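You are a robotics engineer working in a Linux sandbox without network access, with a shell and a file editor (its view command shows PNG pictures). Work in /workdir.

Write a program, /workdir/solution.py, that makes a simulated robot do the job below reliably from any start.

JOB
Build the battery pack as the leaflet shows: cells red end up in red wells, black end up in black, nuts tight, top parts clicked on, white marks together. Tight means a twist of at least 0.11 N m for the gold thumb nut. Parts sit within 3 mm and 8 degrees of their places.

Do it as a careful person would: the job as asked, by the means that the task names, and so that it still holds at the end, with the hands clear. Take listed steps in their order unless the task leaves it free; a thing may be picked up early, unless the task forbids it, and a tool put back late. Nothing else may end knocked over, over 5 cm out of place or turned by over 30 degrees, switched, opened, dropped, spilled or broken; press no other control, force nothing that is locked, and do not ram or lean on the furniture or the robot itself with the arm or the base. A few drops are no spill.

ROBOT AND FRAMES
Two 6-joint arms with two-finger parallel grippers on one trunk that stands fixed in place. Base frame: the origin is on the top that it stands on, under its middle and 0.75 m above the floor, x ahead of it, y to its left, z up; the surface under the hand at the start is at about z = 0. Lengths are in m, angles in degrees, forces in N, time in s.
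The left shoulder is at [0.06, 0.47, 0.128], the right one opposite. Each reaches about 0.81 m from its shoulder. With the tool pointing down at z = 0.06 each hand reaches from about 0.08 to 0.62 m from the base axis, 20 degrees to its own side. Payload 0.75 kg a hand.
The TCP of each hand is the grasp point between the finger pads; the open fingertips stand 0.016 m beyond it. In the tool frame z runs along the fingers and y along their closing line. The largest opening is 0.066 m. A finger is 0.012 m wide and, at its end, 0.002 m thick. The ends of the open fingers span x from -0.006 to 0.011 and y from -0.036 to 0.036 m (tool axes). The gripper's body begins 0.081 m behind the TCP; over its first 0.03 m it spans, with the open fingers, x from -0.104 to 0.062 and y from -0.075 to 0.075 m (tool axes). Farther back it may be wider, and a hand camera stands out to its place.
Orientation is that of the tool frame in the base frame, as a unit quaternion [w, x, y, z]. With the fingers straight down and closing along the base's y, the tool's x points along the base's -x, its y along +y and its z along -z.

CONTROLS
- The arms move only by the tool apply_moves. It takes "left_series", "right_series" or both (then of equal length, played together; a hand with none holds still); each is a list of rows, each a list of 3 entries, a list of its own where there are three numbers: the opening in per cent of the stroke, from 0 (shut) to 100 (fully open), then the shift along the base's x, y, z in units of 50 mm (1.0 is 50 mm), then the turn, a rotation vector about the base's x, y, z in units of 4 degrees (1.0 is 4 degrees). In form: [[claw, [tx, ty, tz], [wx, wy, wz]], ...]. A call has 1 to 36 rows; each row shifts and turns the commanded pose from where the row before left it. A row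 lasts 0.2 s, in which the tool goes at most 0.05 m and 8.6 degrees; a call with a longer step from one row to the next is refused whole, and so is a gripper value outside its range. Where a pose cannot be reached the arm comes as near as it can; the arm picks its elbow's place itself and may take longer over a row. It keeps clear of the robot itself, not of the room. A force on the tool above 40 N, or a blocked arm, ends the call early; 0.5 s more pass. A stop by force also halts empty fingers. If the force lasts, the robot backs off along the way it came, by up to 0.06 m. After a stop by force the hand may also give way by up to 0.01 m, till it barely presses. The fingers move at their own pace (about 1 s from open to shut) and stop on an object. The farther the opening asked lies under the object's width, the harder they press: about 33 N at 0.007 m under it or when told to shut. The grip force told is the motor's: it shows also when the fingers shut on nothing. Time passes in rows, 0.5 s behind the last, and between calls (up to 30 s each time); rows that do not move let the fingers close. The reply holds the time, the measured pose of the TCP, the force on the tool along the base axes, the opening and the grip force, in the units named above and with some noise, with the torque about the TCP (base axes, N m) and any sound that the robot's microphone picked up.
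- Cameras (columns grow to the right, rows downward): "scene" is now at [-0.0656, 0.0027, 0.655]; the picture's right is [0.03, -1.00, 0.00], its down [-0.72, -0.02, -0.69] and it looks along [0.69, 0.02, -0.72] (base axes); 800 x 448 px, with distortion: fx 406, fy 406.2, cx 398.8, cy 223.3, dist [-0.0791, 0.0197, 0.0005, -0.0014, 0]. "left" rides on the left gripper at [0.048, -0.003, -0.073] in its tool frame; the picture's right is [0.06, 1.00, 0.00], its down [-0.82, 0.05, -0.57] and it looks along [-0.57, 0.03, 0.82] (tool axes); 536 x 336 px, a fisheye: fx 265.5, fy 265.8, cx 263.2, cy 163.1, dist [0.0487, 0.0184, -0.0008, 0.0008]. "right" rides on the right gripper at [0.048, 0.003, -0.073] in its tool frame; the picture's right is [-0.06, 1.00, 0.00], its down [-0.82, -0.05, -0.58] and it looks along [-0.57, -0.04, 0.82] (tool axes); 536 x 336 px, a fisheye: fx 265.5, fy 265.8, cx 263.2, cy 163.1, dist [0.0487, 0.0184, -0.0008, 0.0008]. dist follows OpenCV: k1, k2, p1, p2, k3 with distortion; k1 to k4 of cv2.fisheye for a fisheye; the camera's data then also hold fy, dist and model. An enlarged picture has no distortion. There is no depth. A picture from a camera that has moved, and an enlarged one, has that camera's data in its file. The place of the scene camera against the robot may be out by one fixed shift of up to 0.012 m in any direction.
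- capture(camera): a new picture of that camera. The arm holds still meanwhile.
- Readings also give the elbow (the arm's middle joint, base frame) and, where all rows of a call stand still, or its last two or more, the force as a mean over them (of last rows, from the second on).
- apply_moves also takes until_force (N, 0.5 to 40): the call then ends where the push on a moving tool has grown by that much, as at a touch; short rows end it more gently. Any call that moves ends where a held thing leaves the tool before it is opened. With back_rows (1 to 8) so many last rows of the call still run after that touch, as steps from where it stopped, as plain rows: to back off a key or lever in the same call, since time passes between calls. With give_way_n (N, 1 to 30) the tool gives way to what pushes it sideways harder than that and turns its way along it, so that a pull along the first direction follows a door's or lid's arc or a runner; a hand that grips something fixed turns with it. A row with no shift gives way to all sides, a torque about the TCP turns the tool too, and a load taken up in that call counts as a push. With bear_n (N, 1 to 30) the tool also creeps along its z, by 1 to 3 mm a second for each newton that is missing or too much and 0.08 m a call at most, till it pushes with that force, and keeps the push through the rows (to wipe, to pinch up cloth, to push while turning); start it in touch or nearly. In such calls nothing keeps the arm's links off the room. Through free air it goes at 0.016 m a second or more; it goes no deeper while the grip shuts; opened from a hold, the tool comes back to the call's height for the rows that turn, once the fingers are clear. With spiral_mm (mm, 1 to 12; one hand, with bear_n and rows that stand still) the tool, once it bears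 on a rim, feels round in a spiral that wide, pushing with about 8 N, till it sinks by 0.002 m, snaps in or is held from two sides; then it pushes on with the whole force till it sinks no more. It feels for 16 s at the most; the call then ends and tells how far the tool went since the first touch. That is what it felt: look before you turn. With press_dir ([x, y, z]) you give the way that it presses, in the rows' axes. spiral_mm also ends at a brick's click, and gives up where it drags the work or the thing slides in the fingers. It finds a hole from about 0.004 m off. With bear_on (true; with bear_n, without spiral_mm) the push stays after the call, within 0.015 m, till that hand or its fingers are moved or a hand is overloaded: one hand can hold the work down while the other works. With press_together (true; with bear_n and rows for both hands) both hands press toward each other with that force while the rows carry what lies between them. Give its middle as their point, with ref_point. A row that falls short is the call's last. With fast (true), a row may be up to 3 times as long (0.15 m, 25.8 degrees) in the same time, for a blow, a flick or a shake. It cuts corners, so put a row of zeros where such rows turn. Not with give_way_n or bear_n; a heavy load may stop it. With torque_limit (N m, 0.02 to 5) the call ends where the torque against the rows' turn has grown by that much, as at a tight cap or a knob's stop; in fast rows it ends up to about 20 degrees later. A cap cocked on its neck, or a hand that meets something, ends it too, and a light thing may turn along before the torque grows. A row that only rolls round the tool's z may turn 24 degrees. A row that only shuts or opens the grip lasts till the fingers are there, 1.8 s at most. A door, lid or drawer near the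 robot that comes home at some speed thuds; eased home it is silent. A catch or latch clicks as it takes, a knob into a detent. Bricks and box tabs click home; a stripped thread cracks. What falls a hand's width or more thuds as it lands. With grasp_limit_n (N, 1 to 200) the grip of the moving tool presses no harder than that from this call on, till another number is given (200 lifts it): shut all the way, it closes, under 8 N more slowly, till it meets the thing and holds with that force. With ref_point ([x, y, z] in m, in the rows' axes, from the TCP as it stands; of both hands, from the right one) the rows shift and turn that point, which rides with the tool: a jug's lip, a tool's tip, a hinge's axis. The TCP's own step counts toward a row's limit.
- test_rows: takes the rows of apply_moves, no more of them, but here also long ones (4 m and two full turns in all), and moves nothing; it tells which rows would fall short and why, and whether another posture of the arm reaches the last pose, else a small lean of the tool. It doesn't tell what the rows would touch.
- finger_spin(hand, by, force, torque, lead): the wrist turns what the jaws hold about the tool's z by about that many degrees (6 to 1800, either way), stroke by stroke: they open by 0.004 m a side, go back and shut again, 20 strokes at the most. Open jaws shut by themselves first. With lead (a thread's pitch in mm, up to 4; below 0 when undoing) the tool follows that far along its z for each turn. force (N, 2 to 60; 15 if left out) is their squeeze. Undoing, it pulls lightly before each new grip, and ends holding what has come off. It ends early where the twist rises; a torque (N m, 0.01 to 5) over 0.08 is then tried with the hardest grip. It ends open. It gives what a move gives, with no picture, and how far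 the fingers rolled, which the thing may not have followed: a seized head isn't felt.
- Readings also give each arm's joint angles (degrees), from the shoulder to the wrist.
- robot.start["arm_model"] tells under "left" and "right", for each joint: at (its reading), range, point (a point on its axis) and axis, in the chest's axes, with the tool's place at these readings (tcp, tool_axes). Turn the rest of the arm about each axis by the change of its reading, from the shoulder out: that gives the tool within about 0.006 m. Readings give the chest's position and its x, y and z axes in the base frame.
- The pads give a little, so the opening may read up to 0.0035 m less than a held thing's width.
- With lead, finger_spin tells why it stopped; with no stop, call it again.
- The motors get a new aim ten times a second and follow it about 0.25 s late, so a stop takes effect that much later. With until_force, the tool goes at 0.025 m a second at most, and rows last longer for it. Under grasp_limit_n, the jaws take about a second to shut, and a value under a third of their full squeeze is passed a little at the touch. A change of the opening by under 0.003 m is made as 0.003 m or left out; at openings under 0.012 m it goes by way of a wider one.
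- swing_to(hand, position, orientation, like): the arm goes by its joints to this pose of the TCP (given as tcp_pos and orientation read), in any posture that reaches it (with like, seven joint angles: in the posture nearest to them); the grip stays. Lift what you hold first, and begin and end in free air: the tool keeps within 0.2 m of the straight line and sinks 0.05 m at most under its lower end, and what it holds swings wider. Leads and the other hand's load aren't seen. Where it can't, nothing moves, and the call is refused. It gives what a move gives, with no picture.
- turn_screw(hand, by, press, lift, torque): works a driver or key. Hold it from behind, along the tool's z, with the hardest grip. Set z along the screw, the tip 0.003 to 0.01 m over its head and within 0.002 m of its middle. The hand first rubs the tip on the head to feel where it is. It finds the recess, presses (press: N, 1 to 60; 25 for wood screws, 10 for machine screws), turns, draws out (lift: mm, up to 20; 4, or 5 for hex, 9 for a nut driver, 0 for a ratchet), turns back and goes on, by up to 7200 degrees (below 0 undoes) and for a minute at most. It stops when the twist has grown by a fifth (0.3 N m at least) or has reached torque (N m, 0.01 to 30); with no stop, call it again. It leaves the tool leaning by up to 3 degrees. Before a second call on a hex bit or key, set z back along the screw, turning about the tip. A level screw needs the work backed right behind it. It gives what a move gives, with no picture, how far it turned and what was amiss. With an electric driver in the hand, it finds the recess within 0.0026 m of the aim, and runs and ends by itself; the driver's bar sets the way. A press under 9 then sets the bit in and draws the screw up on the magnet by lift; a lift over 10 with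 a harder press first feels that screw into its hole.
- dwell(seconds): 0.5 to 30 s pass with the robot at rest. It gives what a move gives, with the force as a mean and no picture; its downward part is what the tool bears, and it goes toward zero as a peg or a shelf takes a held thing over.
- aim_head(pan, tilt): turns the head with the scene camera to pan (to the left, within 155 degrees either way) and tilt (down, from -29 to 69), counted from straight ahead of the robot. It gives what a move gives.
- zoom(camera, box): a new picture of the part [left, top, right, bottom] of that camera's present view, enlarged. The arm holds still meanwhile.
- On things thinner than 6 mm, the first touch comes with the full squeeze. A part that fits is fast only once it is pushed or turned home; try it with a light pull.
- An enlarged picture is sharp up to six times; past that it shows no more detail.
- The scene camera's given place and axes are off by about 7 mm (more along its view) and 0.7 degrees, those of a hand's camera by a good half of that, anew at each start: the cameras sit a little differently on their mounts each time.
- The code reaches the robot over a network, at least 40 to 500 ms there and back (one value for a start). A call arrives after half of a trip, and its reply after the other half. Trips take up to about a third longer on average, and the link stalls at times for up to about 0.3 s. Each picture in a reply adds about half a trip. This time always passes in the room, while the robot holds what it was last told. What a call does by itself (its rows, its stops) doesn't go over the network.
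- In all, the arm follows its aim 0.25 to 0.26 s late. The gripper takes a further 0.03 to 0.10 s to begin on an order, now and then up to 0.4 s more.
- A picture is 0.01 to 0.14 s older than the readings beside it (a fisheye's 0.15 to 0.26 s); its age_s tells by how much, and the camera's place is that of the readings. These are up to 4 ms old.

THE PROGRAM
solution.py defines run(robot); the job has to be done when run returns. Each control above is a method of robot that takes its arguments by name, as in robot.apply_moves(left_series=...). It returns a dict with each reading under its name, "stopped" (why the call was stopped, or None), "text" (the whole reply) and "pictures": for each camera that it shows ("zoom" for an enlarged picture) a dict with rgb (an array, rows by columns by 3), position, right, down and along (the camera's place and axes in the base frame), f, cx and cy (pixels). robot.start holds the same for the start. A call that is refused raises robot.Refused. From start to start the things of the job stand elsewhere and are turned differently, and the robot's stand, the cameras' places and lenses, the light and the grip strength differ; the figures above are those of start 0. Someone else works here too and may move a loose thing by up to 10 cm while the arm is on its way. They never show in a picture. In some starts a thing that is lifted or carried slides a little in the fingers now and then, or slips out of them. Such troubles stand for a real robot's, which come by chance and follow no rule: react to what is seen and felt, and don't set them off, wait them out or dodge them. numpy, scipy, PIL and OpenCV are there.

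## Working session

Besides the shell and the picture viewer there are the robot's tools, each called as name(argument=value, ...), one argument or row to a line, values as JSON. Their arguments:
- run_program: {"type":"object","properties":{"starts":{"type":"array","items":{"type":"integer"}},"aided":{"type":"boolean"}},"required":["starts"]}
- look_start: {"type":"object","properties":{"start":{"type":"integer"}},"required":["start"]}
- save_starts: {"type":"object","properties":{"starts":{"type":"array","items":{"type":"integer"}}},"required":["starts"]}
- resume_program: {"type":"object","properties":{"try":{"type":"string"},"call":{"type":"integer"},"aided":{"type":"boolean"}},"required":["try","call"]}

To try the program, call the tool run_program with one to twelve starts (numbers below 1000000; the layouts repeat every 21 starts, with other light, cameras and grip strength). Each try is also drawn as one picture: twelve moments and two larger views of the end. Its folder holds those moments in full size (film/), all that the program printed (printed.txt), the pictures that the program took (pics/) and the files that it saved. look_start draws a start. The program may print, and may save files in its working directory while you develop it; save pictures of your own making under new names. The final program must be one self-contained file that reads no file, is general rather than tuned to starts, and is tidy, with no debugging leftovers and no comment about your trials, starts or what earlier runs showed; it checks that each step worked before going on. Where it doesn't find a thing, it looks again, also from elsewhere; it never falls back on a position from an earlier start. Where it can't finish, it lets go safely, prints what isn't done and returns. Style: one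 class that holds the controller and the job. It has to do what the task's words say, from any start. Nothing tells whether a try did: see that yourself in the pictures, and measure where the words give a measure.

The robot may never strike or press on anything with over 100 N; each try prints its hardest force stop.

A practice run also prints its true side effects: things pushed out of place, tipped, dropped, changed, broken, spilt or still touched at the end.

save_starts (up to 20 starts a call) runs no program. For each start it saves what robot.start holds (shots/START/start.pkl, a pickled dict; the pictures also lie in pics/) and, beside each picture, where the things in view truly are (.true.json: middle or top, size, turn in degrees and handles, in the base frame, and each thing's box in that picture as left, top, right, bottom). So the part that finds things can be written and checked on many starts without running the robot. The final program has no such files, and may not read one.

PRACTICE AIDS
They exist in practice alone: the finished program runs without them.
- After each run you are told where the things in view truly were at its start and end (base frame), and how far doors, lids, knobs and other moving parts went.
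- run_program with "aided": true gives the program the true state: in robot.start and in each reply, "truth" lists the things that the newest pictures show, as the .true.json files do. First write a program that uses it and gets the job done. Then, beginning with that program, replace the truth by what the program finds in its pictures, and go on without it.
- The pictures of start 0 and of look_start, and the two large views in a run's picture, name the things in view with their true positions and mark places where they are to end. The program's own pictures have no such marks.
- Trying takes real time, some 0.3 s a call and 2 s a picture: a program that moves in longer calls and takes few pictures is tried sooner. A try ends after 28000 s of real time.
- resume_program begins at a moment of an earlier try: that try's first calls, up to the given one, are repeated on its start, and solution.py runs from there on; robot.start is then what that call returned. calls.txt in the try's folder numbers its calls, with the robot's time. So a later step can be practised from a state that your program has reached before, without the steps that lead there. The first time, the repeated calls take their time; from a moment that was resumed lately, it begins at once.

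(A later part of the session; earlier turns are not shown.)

```bash
cd /workdir && cat src/30_vision.py src/35_search.py
```

```text
# ---------------------------------------------------------------- vision

def camera_pose(picture):
    u, _, vt = np.linalg.svd(np.column_stack([picture['right'], picture['down'], picture['along']]))
    return pose(1000 * np.array(picture['position']), u @ vt)


def zoom_box(picture, points):
    """The part of a camera's distorted picture that holds these points of its frame."""
    k, size = picture['dist'], np.array(picture['rgb'].shape[1::-1])
    out, ahead = norm(points[:, :2], axis=1, keepdims=True) + 1e-9, points[:, 2:]
    r = np.minimum(np.arctan2(out, ahead), 1) if len(k) == 4 else np.minimum(out / np.maximum(ahead, 1), 1.5)
    pixels = [picture['cx'], picture['cy']] + picture['f'] * r * (1 + k[0] * r ** 2 + k[1] * r ** 4) * points[:, :2] / out
    low, high = np.clip([pixels.min(0), pixels.max(0)], 0, size)
    half = np.maximum((high - low) / 2, 40)
    centre = np.clip((low + high) / 2, half, size - half)
    return [int(edge) for edge in np.r_[centre - half, centre + half]]


def make_view(picture, T, scene):
    """A pinhole picture of a scene from camera pose T, balanced so that the tray comes out mid grey."""
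    rgb = picture['rgb'].astype(np.float32)
    view = Record(T=T, scene=scene, f=picture['f'], centre=np.array([picture['cx'], picture['cy']]),
                  size=np.array(rgb.shape[1::-1]), shares={})
    few = rgb[::4, ::4].reshape(-1, 3)
    value = few.max(1)
    grey = few[(value - few.min(1) < 0.17 * value) & (value > 62) & (value < 215)]
    if len(grey) > 0.03 * len(few):
        rgb *= 128 / np.median(grey, axis=0)
    view.rgb = cv2.GaussianBlur(rgb, (0, 0), 0.7)
    return view


def project(view, points):
    p = place(inverse(view.T), points)
    return view.centre + view.f * p[..., :2] / np.maximum(p[..., 2:], 1)


def sight(view, pixels):
    """The unit rays through pixels."""
    p = (np.asarray(pixels, float) - view.centre) / view.f
    return unit(np.concatenate([p, np.ones_like(p[..., :1])], -1)) @ view.T[:3, :3].T


def at_height(view, pixels, z):
    rays = sight(view, pixels)
    return view.T[:3, 3] + rays * (z - view.T[2, 3]) / np.minimum(rays[..., 2:], -1e-3)


def in_frame(view, pixels, margin=3):
    return ((pixels > margin) & (pixels < view.size - 1 - margin)).all(-1)


def pixels_per_mm(view, point):
    return view.f / max((point - view.T[:3, 3]) @ view.T[:3, 2], 20)


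def among(thing, things):
    return any(thing is other for other in things)


def colour_shares(rgb):
    """How well each pixel of a float image fits each colour class, from 0 to 1, along a new last axis."""
    hue, saturation, value = cv2.split(cv2.cvtColor(rgb, cv2.COLOR_RGB2HSV))
    lit = ramp(saturation * value, 8, 22)

    def vivid(centre, width, least):
        return ramp(np.abs(wrap(hue - centre)), width + 7, width) * ramp(saturation, least - 0.12, least + 0.05) * lit

    plain = 1 - ramp(saturation, 0.2, 0.38) * lit
    green = np.maximum(vivid(130, 14, 0.52), vivid(133, 10, 0.3) * ramp(saturation * value, 36, 50))
    shares = [vivid(357, 11, 0.33), vivid(24, 8, 0.38), vivid(54, 17, 0.36), vivid(49, 9, 0.42), green,
              vivid(187, 12, 0.45), vivid(226, 14, 0.35), plain * ramp(value, 85, 165), plain * ramp(value, 115, 70),
              plain * ramp(value, 20, 45) * ramp(value, 225, 180), plain,
              vivid(150, 18, 0.18), np.ones_like(hue)]
    return np.stack(shares, -1)


def coarse_shares(view, cell):
    """The colour shares of the view in square cells of so many pixels, with a stricter white."""
    if cell not in view.shares:
        width, height = view.size // cell
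        small = cv2.resize(view.rgb[:height * cell, :width * cell], (width, height), interpolation=cv2.INTER_AREA)
        shares = colour_shares(small).astype(np.float32)
        shares[..., WHITE] *= ramp(small.max(2), 145, 180)
        view.shares[cell] = shares
    return view.shares[cell]


def visible_edges(view, thing):
    """The body's edge points that the view should show, with what it should show to either side of them."""
    eye = view.T[:3, 3]
    local, tangents = outline(thing.shape, place(inverse(thing.T), eye))
    points = place(thing.T, local)
    pixels = project(view, points)
    index = np.flatnonzero(in_frame(view, pixels, 6) & ((points - eye) @ view.T[:3, 2] > 25))
    distance = norm(points[index] - eye, axis=1)
    index = index[cast(view.scene, eye, unit(points[index] - eye))[0] > distance - 0.5]
    along = unit(project(view, points[index] + 0.1 * tangents[index] @ thing.T[:3, :3].T) - pixels[index])
    across = along[:, ::-1] * [1, -1]
    slot = np.c_[pixels[index] // 5, np.abs(along[:, 0]) > 0.7]
    single = np.unique(slot, axis=0, return_index=True)[1]
    index, across = index[single], across[single]
    _, colours, normals, _ = cast(view.scene, eye, sight(view, np.vstack([pixels[index] + s * across for s in (-2, 2)])))
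    colours, normals = colours.reshape(2, -1), normals.reshape(2, -1, 3)
    shade = BRIGHTNESS[colours] * (0.5 + 0.5 * np.maximum(normals[..., 2], 0))
    alike = (normals[0] * normals[1]).sum(1) > 0.7
    creased = ~alike & (np.abs(shade[0] - shade[1]) > 0.15 * shade.max(0)) & ~np.isin(colours[0], (BLACK, GOLD))
    keep = (colours[0] != colours[1]) | creased
    plain = np.isin(colours, (BLACK, GREY, WHITE)).all(0) | (colours[0] == colours[1])
    contrast = np.log(shade[1] / shade[0])
    rise = np.where(plain & (np.abs(contrast) > 0.3), np.sign(contrast), 0)
    return Record(local=local[index[keep]], across=across[keep], colours=colours[:, keep], rise=rise[keep])


def edge_scores(view, pixels, edges, reach):
    """How much the picture looks like each expected edge, at each whole step across it within reach."""
    steps = np.arange(-reach - 4, reach + 5)
    along = edges.across[:, ::-1] * [1, -1]
    grid = pixels[:, None] + steps[:, None] * edges.across[:, None]
    profile = sum(cv2.remap(view.rgb, (grid + s * along[:, None]).astype(np.float32), None, cv2.INTER_LINEAR,
                            borderMode=cv2.BORDER_REPLICATE) for s in (-1.3, 0, 1.3)) / 3
    change = (profile[:, 2:] - profile[:, :-2]) / 2
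    slope = norm(change, axis=2)
    shares = colour_shares(profile)
    shares[..., [GOLD, MAT]] = np.maximum(shares[..., [GOLD, MAT]], 0.6)  # gold mirrors, and cameras bleach the mat
    rows = np.arange(len(pixels))
    before, after = shares[rows, 1:-7, edges.colours[0]], shares[rows, 7:-1, edges.colours[1]]
    swapped = shares[rows, 1:-7, edges.colours[1]] * shares[rows, 7:-1, edges.colours[0]]
    differ = ((edges.colours[0] != edges.colours[1]) & (edges.rise == 0))[:, None]
    inner = slope[:, 3:-3]
    score = inner / (inner + 6) * ramp(inner, 1.2, 2.5) * (0.12 + 0.88 * before) * (0.12 + 0.88 * after)
    score *= np.where(differ, 1 - 0.7 * swapped, 1) * (change[:, 3:-3].sum(2) * edges.rise[:, None] >= 0)
    return score, slope[:, 2:-2]


def find_edges(view, thing, reach):
    """The body's visible edge points, with where the picture shows each of them and how surely."""
    edges = visible_edges(view, thing)
    edges.pixels, edges.sure, edges.reach = project(view, place(thing.T, edges.local)), np.zeros(0), reach
    if len(edges.local):
        score, slope = edge_scores(view, edges.pixels, edges, reach)
        steps = np.arange(-reach, reach + 1)
        score = score * (slope[:, 1:-1] >= np.maximum(slope[:, :-2], slope[:, 2:]))
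        best = (score * np.exp(-0.4 * (steps / reach) ** 2)).argmax(1)
        rows = np.arange(len(best))
        a, b, c = (slope[rows, best + k] for k in range(3))
        offset = steps[best] + np.clip(0.5 * (a - c) / np.minimum(a - 2 * b + c, -1e-6), -0.5, 0.5)
        edges.pixels += offset[:, None] * edges.across
        edges.sure = np.where(score[rows, best] > 0.06, score[rows, best], 0)
    return edges


def edge_errors(view, thing, edges):
    return ((edges.pixels - project(view, place(thing.T, edges.local))) * edges.across).sum(1)


def agreement(views, thing):
    """The share of the body's expected edges that the views show, and the number of those expected."""
    hits = []
    for view in views:
        edges = find_edges(view, thing, 3)
        slack = np.clip(0.45 * pixels_per_mm(view, middle(thing)), 1.4, 2.5)
        hits += list((edges.sure > 0.12) & (np.abs(edge_errors(view, thing, edges)) < slack))
    return sum(hits) / (len(hits) + 2), len(hits)


def darkness(view, thing, shifts):
    """How much darker the picture is just inside a black body's outline than outside, for each shift of the view."""
    edges = visible_edges(view, thing)
    outward = np.where(edges.colours[0] == BLACK, 4, -4)[:, None] * edges.across
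    pixels = project(view, place(thing.T, edges.local) - shifts[:, None])
    shade = np.log(cv2.GaussianBlur(view.rgb.max(2), (0, 0), 1.5) + 8)
    inside, outside = (cv2.remap(shade, (pixels + side * outward).astype(np.float32), None, cv2.INTER_LINEAR,
                                 borderMode=cv2.BORDER_REPLICATE) for side in (-1, 1))
    return np.clip(outside - inside, -0.3, 1).sum(1)


def freedom(members, pivot, shift, twist):
    """One unknown motion of bodies or views, with its expected shift and twist about a pivot."""
    spread = np.r_[np.ones(3) * shift, np.ones(3) * twist]
    return Record(members=members, pivot=np.array(pivot, float), step=np.zeros(6), prior=np.diag(spread ** 2))


def adjust(matches, freedoms, strictness):
    """One robust least-squares step of the freedoms toward matched edge points."""
    H = block_diag(*[inverse(f.prior) for f in freedoms])
    g = -H @ np.concatenate([f.step for f in freedoms])
    for view, thing, edges in matches:
        points, error = place(thing.T, edges.local), edge_errors(view, thing, edges)
        seen = place(inverse(view.T), points)
        pull = np.c_[edges.across, -(edges.across * seen[:, :2]).sum(1) / seen[:, 2]]
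        pull = (pull * view.f / seen[:, 2:]) @ view.T[:3, :3].T
        J = np.zeros((len(points), len(g)))
        for k, f in enumerate(freedoms):
            sign = among(thing, f.members) - among(view, f.members)
            if sign:
                J[:, 6 * k:6 * k + 6] = sign * np.c_[pull, np.radians(np.cross(points - f.pivot, pull))]
        tolerance = edges.reach / strictness
        weight = edges.sure / (1 + (error / tolerance) ** 2) ** 2
        weight *= 60 / (60 + weight.sum()) * 3 / max(tolerance, 1) ** 2
        H += J.T @ (weight[:, None] * J)
        g += J.T @ (weight * error)
    covariance = inverse(H)
    for k, (f, step) in enumerate(zip(freedoms, (covariance @ g).reshape(-1, 6))):
        motion = shifted(about(f.pivot, step[3:]), step[:3])
        for member in f.members:
            member.T = motion @ member.T
        f.step, f.pivot = f.step + step, f.pivot + step[:3]
        f.doubt = covariance[6 * k:6 * k + 6, 6 * k:6 * k + 6]


def fit(pairs, freedoms, reach):
    """Moves the freedoms till the edges of each (view, body) pair lie on those of the picture, within reach."""
    for share in (1, 0.7, 0.4, 0.2, 0):
        matches = [(view, thing, find_edges(view, thing, int(np.clip(
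            share * reach * pixels_per_mm(view, middle(thing)), 3, 24)))) for view, thing in pairs]
        for strictness in (1.7, 2.5, 3.3):
            adjust(matches, freedoms, strictness)


def best_shift(view, bodies, reach):
    """The shift in pixels, within reach, that lays the bodies' colours best over the picture, and how well."""
    pixels = project(view, np.vstack([place(b.T, b.shape.points) for b in bodies]))
    low, high = np.maximum(pixels.min(0) - 12, 0), np.minimum(pixels.max(0) + 12, view.size - 1)
    if (high - low < 12).any():
        return np.zeros(2), 0.0
    cell = int(np.clip(np.sqrt(np.prod(high - low)) / 45, 2, 6))
    shares = coarse_shares(view, cell)
    low, high = (low // cell).astype(int), np.minimum(high // cell, np.array(shares.shape[1::-1]) - 1).astype(int)
    grid = np.stack(np.meshgrid(*map(np.arange, low, high + 1)), -1)
    _, colour, _, which = cast(view.scene, view.T[:3, 3], sight(view, (grid.reshape(-1, 2) + 0.5) * cell - 0.5))
    colour, which = colour.reshape(grid.shape[:2]), which.reshape(grid.shape[:2])
    own = np.isin(which, [i for i, b in enumerate(view.scene) if among(b, bodies)])
    span = int(reach // cell) + 1
    total, area = np.zeros((2 * span + 1,) * 2, np.float32), 0
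    for paint in range(GREY):
        mask = (own & (colour == paint)).astype(np.float32)
        if mask.sum() > 3:
            rim = cv2.dilate(mask, np.ones((7, 7))) * (colour != paint) * (own | (colour != BLACK))
            worth = (0.4 if paint in (BLACK, WHITE) else 1) / np.sqrt(mask.sum())
            window = np.pad(shares[..., paint], span)[low[1]:high[1] + 2 * span + 1, low[0]:high[0] + 2 * span + 1]
            kernel = mask - rim * min(1, 0.8 * mask.sum() / (rim.sum() + 1))
            total += worth * cv2.matchTemplate(window, kernel.astype(np.float32), cv2.TM_CCORR)
            area += worth * mask.sum()
    if not area:
        return np.zeros(2), 0.0
    offsets = np.stack(np.meshgrid(*[np.arange(-span, span + 1)] * 2), -1) * cell
    total = total / area * (1 - 0.1 * (offsets ** 2).sum(-1) / reach ** 2)
    best = np.unravel_index(total.argmax(), total.shape)
    return offsets[best].astype(float), float(total[best])


def rough_fit(groups, freedoms, reach):
    """Moves the freedoms till the colours of each (view, bodies) group lie over those of the picture."""
    matches = []
    for view, bodies in groups:
        edges = visible_edges(view, bodies[0])
        if len(edges.local) > 10:
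            point = edges.local.mean(0)
            shift, score = best_shift(view, bodies, reach * pixels_per_mm(view, place(bodies[0].T, point)))
            if score > 0.25:
                pixel = project(view, place(bodies[0].T, point)) + shift
                matches.append((view, bodies[0], Record(local=np.array([point, point]), across=np.eye(2), reach=30,
                                                        pixels=np.array([pixel, pixel]), sure=np.full(2, 600.0))))
    for _ in range(2):
        adjust(matches, freedoms, 1)


def refit(views, part):
    """Tries whether a part that fits badly fits better some way off."""
    T, free = part.T, freedom([part], middle(part), 15, 8)
    rough_fit([(view, [part]) for view in views], [free], 20)
    fit([(view, part) for view in views], [free], 6)
    score = agreement(views, part)[0]
    part.T, part.score = (part.T, score) if score > part.score + 0.1 else (T, part.score)
# ---------------------------------------------------------------- finding things

def unexplained(view):
    """A copy of the view in which the parts of its scene are painted over."""
    cell = 2
    vivid = coarse_shares(view, cell)[..., :BLACK].max(2) > 0.2
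    rows, columns = np.nonzero(vivid)
    colours = cast(view.scene, view.T[:3, 3], sight(view, (np.c_[columns, rows] + 0.5) * cell - 0.5))[1]
    known = np.zeros(vivid.shape, np.uint8)
    known[rows, columns] = colours < BLACK
    known = cv2.resize(cv2.dilate(known, np.ones((3, 3))), tuple(view.size), interpolation=cv2.INTER_NEAREST)
    return Record(**{**vars(view), 'shares': {}, 'rgb': np.where(known[..., None], np.float32(128), view.rgb)})


def blobs(view, colour):
    """The middles of the patches of a colour at the height of the tray, with their areas, largest first."""
    cell = 2
    mask = cv2.morphologyEx((coarse_shares(view, cell)[..., colour] > 0.5).astype(np.uint8), cv2.MORPH_OPEN,
                            np.ones((2, 2)))
    count, labels = cv2.connectedComponents(cv2.dilate(mask, np.ones((3, 3))))
    found = []
    for k in range(1, count):
        pixels = (np.argwhere((labels == k) & (mask > 0))[:, ::-1] + 0.5) * cell - 0.5
        point = at_height(view, pixels.mean(0), 15)
        found.append(Record(pixel=pixels.mean(0), point=point,
                            area=len(pixels) * (cell / pixels_per_mm(view, point)) ** 2))
    return sorted(found, key=lambda blob: -blob.area)


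def laid(view, kind, R, pixel, floor):
    """The pose of a part, turned by R, that rests on the floor with its middle at a pixel."""
    centre = R @ kind.shape.middle
    rise = centre[2] - (kind.shape.points @ R[2]).min()
    point = at_height(view, pixel, floor(at_height(view, pixel, TRAY_FLOOR + rise)) + rise)
    return pose(point - centre, R)


def recognise(view, blob, kinds, floor):
    """The part of one of these kinds that best explains a blob; its score is the share of its edges that show."""
    scene, tried = view.scene, []
    scale = pixels_per_mm(view, blob.point)
    for kind in kinds:
        size = kind.shape.radius
        for R in kind.rests:
            if any(part.kind is kind and part.score > 0.55 for part in tried):
                break
            guesses = []
            for yaw in range(0, 360 // len(kind.spins) if abs(R[2, 2]) > 0.9 else 360, 15):
                part = body(kind.shape, laid(view, kind, turn(yaw * Z) @ R, blob.pixel, floor), kind=kind)
                view.scene = scene + [part]
                shift, part.overlap = best_shift(view, [part], 0.8 * size * scale)
                part.T = laid(view, kind, part.T[:3, :3], blob.pixel + shift, floor)
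                guesses.append(part)
            for part in sorted(guesses, key=lambda guess: -guess.overlap)[:2 if len(kind.spins) > 1 else 4]:
                view.scene = scene + [part]
                tilt = max(size / 18, 2.5)
                fit([(view, part)], [freedom([part], middle(part), [10, 10, size / 12], [tilt, tilt, 10])],
                    0.14 * size)
                share, count = agreement([view], part)
                part.score = share * min(1, best_shift(view, [part], 2)[1] + 0.3)
                part.worth = (part.score - 0.3) * np.sqrt(count) * (1 if R is kind.rests[0] else 0.75)
                tried.append(part)
    view.scene = scene
    return max(tried, key=lambda part: part.worth)


def level(part):
    """Takes a part that seems nearly level to be level."""
    for R in part.kind.rests:
        up = part.T[:3, :3] @ R[2]
        if angle(up, Z) < 2.2:
            part.T = about(middle(part), turn_onto(up, Z)) @ part.T


def leaflet_pose(view):
    """Where the leaflet's foot best fits a patch without mat that has mat behind it and to its sides."""
    step, half = 3, LEAFLET_FOOT.high[:2]
    grid = np.stack(np.meshgrid(np.arange(-100, 520, step), np.arange(-600, 600, step), [0], indexing='ij'), -1)[:, :, 0]
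    red, green, _ = cv2.split(cv2.remap(cv2.blur(view.rgb, (3, 3)), project(view, grid).astype(np.float32), None,
                                        cv2.INTER_LINEAR))
    greenness = (green - red) / (green + red + 20)
    mat = ramp(greenness / np.percentile(greenness[green > 0], 80), 0.2, 0.5).astype(np.float32)
    patch = np.stack(np.meshgrid(np.arange(-180, 181, step), np.arange(-270, 271, step), indexing='ij'), -1)
    found = []
    for yaw in range(-20, 21, 2):
        local = patch @ turn(yaw * Z)[:2, :2]
        outside = (np.abs(local) - half).max(2)
        inside, border = (band & (local[..., 0] < 20) for band in (outside < 0, np.abs(outside - 8) < 8))
        fits = cv2.matchTemplate(mat, (border / border.sum() - inside / inside.sum()).astype(np.float32),
                                 cv2.TM_CCORR)
        i, j = np.unravel_index(fits.argmax(), fits.shape)
        found.append(Record(score=fits[i, j], T=pose(grid[i, j] - np.r_[patch[0, 0], 0], turn(yaw * Z))))
    return max(found, key=lambda guess: guess.score)
```

```bash
cd /workdir && cat src/40_class.py
```

```text
# ---------------------------------------------------------------- the controller and the job

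class PackBuilder:
    """Drives the arms and cameras, keeps a model of the bench, and builds the pack.

    A step that does not work out raises RuntimeError; the job then looks at the bench anew and tries again.
    """

    def __init__(self, robot):
        self.robot = robot
        self.lenses = dict(robot.start['pictures'])
        self.fixtures, self.parts = [], []
        self.eye = self.holder = self.tray = self.plate = None
        self.clicks = 0
        self.arms = [self.new_arm('left', 1), self.new_arm('right', -1)]

    # ------------------------------------------------------------ readings

    def new_arm(self, name, side):
        arm = Record(name=name, side=side, shoulder=np.array([60, 470 * side, 128]), T=None, way=np.zeros(6),
                     rest=pose([330, 620 * side, 260], tool(30 * side, 0)), claw=100, held=None, width=0,
                     errors=0 * ERROR_SPREAD, doubt=np.diag(ERROR_SPREAD ** 2), calibrated=False)
        self.read_arm(arm, self.robot.start)
        arm.given_mount = arm.mount = inverse(tool_pose(arm.shoulder, arm.read)) @ camera_pose(self.lenses[name])
        self.trust(arm)
        return arm

    def call(self, control, **arguments):
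        reply = getattr(self.robot, control)(**arguments)
        self.clicks += any(sound in reply['text'] for sound in ('click', 'snap'))
        for arm in self.arms:
            if arm.name + '_tcp_pos' in reply:
                self.read_arm(arm, reply)
        return reply

    def read_arm(self, arm, reply):
        arm.opening, arm.moment = 1000 * reply[arm.name + '_opening'], np.array(reply[arm.name + '_moment'])
        R = Rotation.from_quat(np.roll(reply[arm.name + '_orientation'], -1)).as_matrix()
        self.follow(arm, pose(1000 * np.array(reply[arm.name + '_tcp_pos']), R))

    def follow(self, arm, reading):
        """Takes in a reading of the hand's pose; what was known to hold only near the last one fades."""
        arm.read = joint_angles(arm.shoulder, reading)
        if arm.T is not None:
            fade = np.ones(len(arm.errors))
            fade[-6:] = np.exp(-apart(arm.T, true_pose(arm, arm.read)) @ [1, 3] / 200)
            arm.errors, arm.doubt = fade * arm.errors, np.outer(fade, fade) * arm.doubt
            arm.doubt += np.diag((1 - fade ** 2) * ERROR_SPREAD ** 2)
        self.picture_arm(arm)

    def picture_arm(self, arm):
        arm.base, arm.T = arm.shoulder + arm.errors[6:9], true_pose(arm, arm.read)
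        arm.bodies = arm_bodies(arm.base, arm.T, arm.opening)
        if arm.held:
            arm.held.T = arm.T @ arm.grip

    def other(self, arm):
        return self.arms[arm is self.arms[0]]

    # ------------------------------------------------------------ moving

    def trust(self, arm):
        """Takes a free arm to be at rest where its command, its sag and its friction put it."""
        arm.aim = arm.read
        arm.command = tool_pose(arm.shoulder, arm.read + sag(arm.read) + FRICTION * arm.way)

    def play(self, arm, path, rest=1, push=None, **limits):
        """Plays a path of joint readings and returns why it was cut short, if it was.

        Each joint is led by its sag and its friction, and by what it takes to bear down with the forces of a push.
        """
        rows = []
        for k, read in enumerate(path):
            arm.way = np.where(np.abs(read - arm.aim) > 0.003, np.sign(read - arm.aim), arm.way)
            lead = sag(read) + FRICTION * arm.way
            if push:
                lever = np.degrees(jacobian(arm.base, read + arm.errors[:6], push.point)[2])
                lead = lead - push.forces[k] * lever / STIFFNESS
            target = tool_pose(arm.shoulder, read + lead)
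            twist = twist_between(arm.command, target)
            count = int(max(norm(twist[:3]) / 48, norm(twist[3:]) / 8.3)) + 1
            rows += [[arm.claw, list(twist[:3] / count / 50), list(twist[3:] / count / 4)]] * count
            arm.aim, arm.command = read, target
        rows += [[arm.claw, [0, 0, 0], [0, 0, 0]]] * rest
        for first in range(0, len(rows), 36):
            reply = self.call('apply_moves', **{arm.name + '_series': rows[first:first + 36]}, **limits)
            if reply['stopped']:
                arm.aim, arm.command = arm.read, tool_pose(arm.shoulder, arm.read)
                return reply['stopped']
            if 'out of reach' in reply['text']:
                self.trust(arm)
                return 'a pose was out of reach'
        return None

    def drive(self, arm, path, rest=1, push=None):
        """Plays a path that has to run to its end."""
        if stopped := self.play(arm, path, rest, push):
            self.play(arm, [arm.aim], 2)
            self.trust(arm)
            raise RuntimeError(f'the {arm.name} arm was stopped ({stopped})')

    def set_jaws(self, arm, opening):
        arm.claw = float(np.clip(100 * opening / FULL_OPENING, 0, 100))
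        self.drive(arm, [], rest=3)

    def glide(self, arm, T, pace=10):
        """Moves the hand on a straight line."""
        start = true_pose(arm, arm.aim)
        count = int(apart(start, T) @ [1, 3] / pace) + 1
        self.drive(arm, [reading_for(arm, between(start, T, (k + 1) / count)) for k in range(count)])

    def nudge(self, arm, T, point, slack, pace=6):
        """Moves the hand a short way, sparing joints that would have to turn back against their friction.

        slack tells how much a miss of the point and of the hand's turn matters along each axis.
        """
        wanted = wrap(reading_for(arm, T) - arm.aim)
        J = jacobian(arm.base, arm.aim + arm.errors[:6], point) / np.array(slack)[:, None]
        choices = []
        for used in itertools.product((0, 1), repeat=6):
            A = J * used
            step = np.linalg.solve(A.T @ A + 1e-3 * np.eye(6), A.T @ J @ wanted)
            unsure = (step * arm.way < 0) * 0.7 * FRICTION + 0.03 * np.abs(step) + 0.01 * np.array(used)
            choices.append((norm(J @ (step - wanted)) ** 2 + norm(J * unsure) ** 2, step))
        step = min(choices, key=lambda choice: choice[0])[1]
        count = int(norm(jacobian(arm.base, arm.aim)[:3] @ step) / pace) + 1
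        self.drive(arm, [arm.aim + step * (k + 1) / count for k in range(count)])

    def settle(self, arm, T, point, slack, tries=6):
        """Nudges a free hand till it is at a pose, within the slack."""
        local = place(inverse(T), point)
        for _ in range(tries):
            self.trust(arm)
            miss = np.r_[place(arm.T, local) - point, twist_between(T, arm.T)[3:]]
            if norm(miss / slack) < 1.2:
                break
            self.nudge(arm, T, point, slack)
        self.trust(arm)

    def obstacles(self, arm=None, without=None):
        """All that an arm must not run into."""
        held = [one.held for one in self.arms] + [without]
        bodies = self.fixtures + [part for part in self.parts if not among(part, held)]
        return obstacle_set(bodies + (self.other(arm).bodies if arm else []))

    def travel(self, arm, T, opening=None):
        """Swings the arm by its joints to a pose, raised at the shoulder as far as the things on the way ask."""
        if opening is not None:
            arm.claw = float(np.clip(100 * opening / FULL_OPENING, 0, 100))
        start, goal, obstacles = arm.read, reading_for(arm, T), self.obstacles(arm)

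        def rows_for(a, b):
            return max(np.abs(b - a).max() / 6, apart(true_pose(arm, a), true_pose(arm, b))[0] / 35) + 1e-3

        def cost_of(a, b, limit):
            cost = 0
            for share in np.linspace(1, 0, int(1.5 * rows_for(a, b)) + 1, endpoint=False):
                hand = true_pose(arm, a + share * (b - a))
                movers = arm_bodies(arm.base, hand, arm.opening) + ([body(arm.held.shape, hand @ arm.grip)] if arm.held else [])
                gone, left = apart(hand, arm.T)[0], apart(hand, T)[0]
                cost += min(crowding(movers, obstacles, min(25, 0.4 * gone, 0.4 * left)), 100 if gone < 30 else BLOCKED)
                if cost > limit:
                    break
            return cost

        best, corners = BLOCKED, None
        for lifts in sorted(itertools.product((0, 4, 9, 16, 26, 40), repeat=2), key=sum):
            way = [start, start - lifts[0] * np.eye(6)[1], goal - lifts[1] * np.eye(6)[1], goal]
            cost = 0.15 * sum(map(rows_for, way, way[1:]))
            for a, b in ((way[1], way[2]), (way[0], way[1]), (way[2], way[3])):
                if cost < best and norm(b - a) > 0:
                    cost += cost_of(a, b, best - cost)
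            if cost < best:
                best, corners = cost, way
        if corners is None:
            raise RuntimeError(f'no clear way for the {arm.name} arm')
        marks = np.cumsum([0] + list(map(rows_for, corners, corners[1:])))
        count = int(marks[-1]) + 4
        speeds = np.minimum(np.minimum(np.arange(1, count + 1) / 2, np.arange(count, 0, -1) / 4), 1)
        along = np.cumsum(speeds) / speeds.sum() * marks[-1]
        self.trust(arm)
        self.drive(arm, np.array([np.interp(along, marks, joint) for joint in np.transpose(corners)]).T)
        self.trust(arm)

    def park(self, arm):
        if apart(arm.T, arm.rest)[0] > 60:
            self.travel(arm, arm.rest)

    # ------------------------------------------------------------ looking

    def scene(self):
        return self.fixtures + self.parts + self.arms[0].bodies + self.arms[1].bodies

    def head_view(self, points):
        picture = self.call('zoom', camera='scene', box=zoom_box(self.lenses['scene'], place(inverse(self.eye), points)))
        return make_view(picture['pictures']['zoom'], self.eye, self.scene())

    def hand_view(self, arm, points):
        box = zoom_box(self.lenses[arm.name], place(inverse(arm.T @ arm.mount), points))
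        picture = self.call('zoom', camera=arm.name, box=box)['pictures']['zoom']
        self.follow(arm, camera_pose(picture) @ inverse(arm.given_mount))
        return make_view(picture, arm.T @ arm.mount, [thing for thing in self.scene() if not among(thing, arm.bodies[4:])])

    def both_views(self, arm, points):
        head, hand = self.head_view(points), self.hand_view(arm, points)
        head.scene = self.scene()
        return head, hand

    def hand_freedom(self, arm, view):
        """The unknown motion of a hand with all that rides on it, as far as the arm's errors leave it open."""
        free = freedom([view] + arm.bodies + ([arm.held] if arm.held else []), arm.T[:3, 3], 1, 1)
        free.map = error_map(arm, arm.read)
        free.prior = free.map @ arm.doubt @ free.map.T + np.diag(np.repeat([0.15, 0.04], 3) ** 2)
        return free

    def pack(self):
        return [self.holder, self.plate] + [part for part in self.parts if part.place]

    def pack_freedom(self, shift):
        """The unknown slide of the holder on the tray, with all that is seated on it."""
        return freedom(self.pack(), self.holder.T[:3, 3], [shift, shift, 0.001], [0.001, 0.001, shift / 2])

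    def learn(self, arm, free, view):
        """Updates the arm's errors from where its hand was seen; a great surprise shakes what was learnt before."""
        if free.step @ inverse(free.prior) @ free.step > 40:
            more = np.diag(ERROR_SPREAD ** 2) / 4
            arm.doubt, free.prior = arm.doubt + more, free.prior + free.map @ more @ free.map.T
        gain = arm.doubt @ free.map.T @ inverse(free.prior)
        seen = arm.bodies[4].T
        arm.errors = arm.errors + gain @ free.step
        arm.doubt = arm.doubt - gain @ (free.prior - free.doubt) @ gain.T
        arm.errors[-6:] += twist_between(true_pose(arm, arm.read), seen)
        arm.mount = inverse(seen) @ view.T
        if arm.held:
            arm.grip = inverse(seen) @ arm.held.T
        self.picture_arm(arm)

    def look(self, arm, points, subjects, reach=3):
        """Measures a hand and some parts from both sides. Subjects pairs each part with its doubt in mm and degrees."""
        head, hand = views = self.both_views(arm, points)
        free = self.hand_freedom(arm, hand)
        parts = [part for part, _, _ in subjects]
        pairs = list(itertools.product(views, parts + arm.bodies[:2] + [self.holder])) + [(hand, self.tray)]
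        fit(pairs, [free, freedom([hand], hand.T[:3, 3], 0.15, 0.05), self.pack_freedom(0.7)]
            + [freedom([part], middle(part), shift, twist) for part, shift, twist in subjects], reach)
        for part in parts:
            part.score = agreement(views, part)[0]
            if part.score < 0.5:
                refit(views, part)
        share, count = agreement(views, self.holder)
        if count > 120 and share < 0.25:
            raise RuntimeError('the holder has moved')
        self.learn(arm, free, hand)
        return views

    def floor(self, point):
        return TRAY_FLOOR * (np.abs(place(inverse(self.tray.T), point)[:2]) < TRAY.high[:2]).all()

    def find_fixtures(self, pan, tilt):
        """Finds the holder on its tray, which also tells how the head camera truly sits, and the leaflet."""
        self.call('aim_head', pan=pan, tilt=tilt)
        self.fixtures = []
        self.lenses['scene'] = self.call('capture', camera='scene')['pictures']['scene']
        self.eye = camera_pose(self.lenses['scene'])
        for y in (0, 200, -200):
            view = self.head_view(around([490, y, 20], [170, 250, 20]))
            found = [recognise(view, blob, [BASE], lambda _: TRAY_FLOOR + WELL_FLOOR)
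                     for blob in blobs(view, RED) if 300 < blob.point[0] < 700 and blob.area > 500]
            if any(holder.score > 0.5 for holder in found):
                break
        else:
            raise RuntimeError('the holder was not found')
        seen = max(found, key=lambda holder: holder.score).T
        T = pose([*seen[:2, 3], TRAY_FLOOR], turn(heading(seen[:, 0]) * Z))
        self.eye = shifted(self.eye, T[:3, 3] - seen[:3, 3])
        self.fixtures = [body(shape, T) for shape in (HOLDER, TRAY, HOLDER_PLATE, BENCH)]
        self.holder, self.tray, self.plate = self.fixtures[:3]
        close = self.head_view(place(T, around([0, 0, 50], [60, 110, 60])))
        views = self.tiles() + [close]
        frees = [freedom(views, self.eye[:3, 3], 7, 0.7), freedom(self.fixtures, T[:3, 3], [30, 30, 0.01], [0.001, 0.001, 3])]
        fit([(close, self.holder)], frees, 5)
        fit([(close, self.holder)] + [(view, self.tray) for view in views[:-1]], frees, 8)
        self.eye = close.T
        view = self.head_view(around([200, 0, 0], [170, 480, 0]))
        leaflet = [body(shape, leaflet_pose(view).T) for shape in (LEAFLET_FOOT, LEAFLET_SHEET, LEAFLET_RIBS)]
        view.scene += leaflet
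        fit([(view, thing) for thing in leaflet[:2]], [freedom(leaflet, middle(leaflet[0]), [10, 10, 0.01], [0.01, 0.01, 3])], 8)
        if agreement([view], leaflet[0])[0] < 0.4:
            raise RuntimeError('the leaflet was not found')
        self.fixtures += leaflet

    def tiles(self):
        return [self.head_view(place(self.tray.T, around([-10, y, 20], [190, 230, 20]))) for y in (0, -360, 360)]

    def missing(self):
        return [kind for kind, count in KIT if sum(part.kind is kind for part in self.parts) < count]

    def search(self, view, close_up):
        """Adds the missing parts that a view shows; close_up takes a view of some points by the same camera."""
        for colour in (BLUE, TEAL, WHITE, ORANGE, GREEN, RED, GOLD):
            tried = []
            while kinds := [kind for kind in self.missing() if colour in kind.colours]:
                rest = unexplained(view)
                fresh = [blob for blob in blobs(rest, colour) if blob.area > 120 and in_frame(view, blob.pixel, 40)
                         and self.on_bench(blob.point) and all(norm(blob.pixel - pixel) > 5 for pixel in tried)]
                if not fresh:
                    break
                tried.append(fresh[0].pixel)
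                size = max(kind.shape.radius for kind in kinds)
                close = unexplained(close_up(around(fresh[0].point, [1.2 * size, 1.2 * size, 20])))
                part = recognise(close, Record(point=fresh[0].point, pixel=project(close, fresh[0].point)), kinds, self.floor)
                if part.score > 0.36:
                    part.place, part.fast = None, False
                    self.parts.append(part)
                    view.scene = view.scene + [part]

    def on_bench(self, point):
        x, y, _ = place(inverse(self.tray.T), point)
        return -260 < x < 200 and abs(y) < 620

    def loose(self, kind=None):
        return [part for part in self.parts if not part.place and among(kind, (None, part.kind))
                and not among(part, [arm.held for arm in self.arms])]

    def find_pack(self, view):
        """Follows the holder, which lies loose on the tray, and looks for it farther off if it was moved."""
        pack, marks = self.pack(), [self.holder] + [part for part in self.pack()[2:] if part.kind is COVER]
        before, found = [thing.T for thing in pack], []
        for yaw in (None, 0, 15, -15, 30, -30, 50, -50, 70, -70, 90, -90):
            for thing, T in zip(pack, before):
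                thing.T = about(before[0][:3, 3], (yaw or 0) * Z) @ T
            if yaw is not None:
                rough_fit([(view, pack)], [freedom(pack, self.holder.T[:3, 3], [100, 100, 0.001], 0.001)], 120)
                fit([(view, mark) for mark in marks], [self.pack_freedom(10)], 10)
            fit([(view, mark) for mark in marks], [self.pack_freedom(2)], 4)
            share, count = agreement([view], self.holder)
            found.append((share + 0.15 * (yaw is None), [thing.T for thing in pack]))
            if share > 0.5 or (yaw is None and count < 60):
                break
        for thing, T in zip(pack, max(found, key=lambda one: one[0])[1]):
            thing.T = T

    def survey(self):
        """Forgets the loose parts that are no longer where they were, and looks for those that are missing."""
        views = self.tiles()
        self.find_pack(views[0])
        for part in self.loose():
            share, count = agreement(views, part)
            if count > 15 and share < 0.3:
                self.forget(part)
        for view in views:
            view.scene = self.scene()
            self.search(view, self.head_view)

    def hunt(self, kind):
        """Looks for a part with the arms out of the way, and then from above with the cameras of the hands."""
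        for arm in self.arms:
            self.park(arm)
        self.survey()
        for x, y in itertools.product((90, -110), (110, -110, 330, -330)):
            if self.loose(kind):
                break
            spot, arm = place(self.tray.T, [x, y, 0]), self.arms[y < 0]
            self.park(self.other(arm))
            self.go_to_best(arm, [pose(spot, tool(azimuth, lean)) @ pose(-290 * arm.mount[:3, 2] - arm.mount[:3, 3])
                                  for azimuth in range(0, 360, 30) for lean in (-35, -25, -15)], FULL_OPENING)
            self.search(self.hand_view(arm, around(spot, [130, 140, 0])), lambda points: self.hand_view(arm, points))

    def best_pose(self, arms, poses, opening, without=None):
        """The arm and the one of these hand poses that suit each other best."""
        choices = []
        for arm in arms:
            obstacles, costs = self.obstacles(without=without), posture_cost(arm, np.array(poses))
            choices += [(costs[k] + crowding(arm_bodies(arm.base, poses[k], opening), obstacles), arm, poses[k])
                        for k in costs.argsort()[:40]]
        cost, arm, T = min(choices, key=lambda choice: choice[0])
        if cost >= BLOCKED:
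            raise RuntimeError('no hand can get there')
        return arm, T

    def go_to_best(self, arm, poses, opening):
        self.travel(*self.best_pose([arm], poses, 90), opening)

    def find_mount(self, arm):
        """Finds how a hand's camera truly sits, from the outlines of the fingers at two openings against the tray."""
        spots = [place(self.holder.T, [x, arm.side * y, z]) for x in (-90, -50) for y in (230, 300) for z in (125, 150)]
        self.go_to_best(arm, [pose(spot, tool(0, 0)) for spot in spots], 50)
        pairs = []
        for opening in (50, 16):
            self.set_jaws(arm, opening)
            view = self.hand_view(arm, place(arm.T, around(TIP - 15 * Z, [20, 45, 25])))
            pairs += [(view, tip) for tip in arm.bodies[:2]]
        views = [view for view, _ in pairs[::2]]
        shifts = np.array(list(itertools.product(range(-11, 12), range(-11, 12), range(-17, 18)))) @ view.T[:3, :3].T
        best = shifts[sum(darkness(view, tip, shifts) for view, tip in pairs).argmax()]
        for view in views:
            view.T = shifted(view.T, best)
        fit(pairs, [freedom(views, view.T[:3, 3], 1.5, 0.4)], 1.5)
        arm.mount = inverse(arm.T) @ view.T
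        self.note('mount', arm, pairs)

    def calibrate(self, arm):
        """Learns an arm's errors from views of the holder in several postures, in which the holder has to stay put."""
        arm.errors, arm.doubt, arm.mount = 0 * ERROR_SPREAD, np.diag(ERROR_SPREAD ** 2), arm.given_mount
        self.picture_arm(arm)
        self.find_mount(arm)
        stood, centre, sightings = self.holder.T, place(self.holder.T, [0, 0, 30]), 0
        azimuth = heading(centre - arm.base)
        for turned, lean, rolled, reach in ((0, 20, 0, 45), (25, 35, 35, 25), (-25, 25, -35, 15)):
            self.go_to_best(arm, [pose(centre + lift * Z, tool(azimuth + turned, lean + more) @ turn(rolled * Z))
                                  @ pose([-40, 0, -140]) for more in (0, 10, 20) for lift in (0, 30, 60, 90)], 30)
            head, hand = self.both_views(arm, np.vstack([place(arm.T, around(TIP - 15 * Z, [20, 35, 25])),
                                                         place(self.holder.T, around([0, 0, 50], [45, 95, 55]))]))
            free = self.hand_freedom(arm, hand)
            rough_fit([(hand, [self.holder]), (head, arm.bodies[:5])], [free], reach)
            marks = [(hand, self.holder), (hand, self.tray)]
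            fit(marks + [(hand, part) for part in self.parts], [free], 10)
            fit(marks, [free], 8)
            fit(marks + list(itertools.product((head, hand), arm.bodies[:2])), [free, freedom([hand], hand.T[:3, 3], 1, 0.2)], 3)
            if agreement([hand], self.holder)[0] > 0.4:
                self.learn(arm, free, hand)
                sightings += 1
            self.picture_arm(arm)
        self.park(arm)
        self.find_pack(self.head_view(place(stood, around([0, 0, 50], [150, 200, 50]))))
        arm.calibrated = sightings > 1 and apart(stood, self.holder.T)[0] < 4
```

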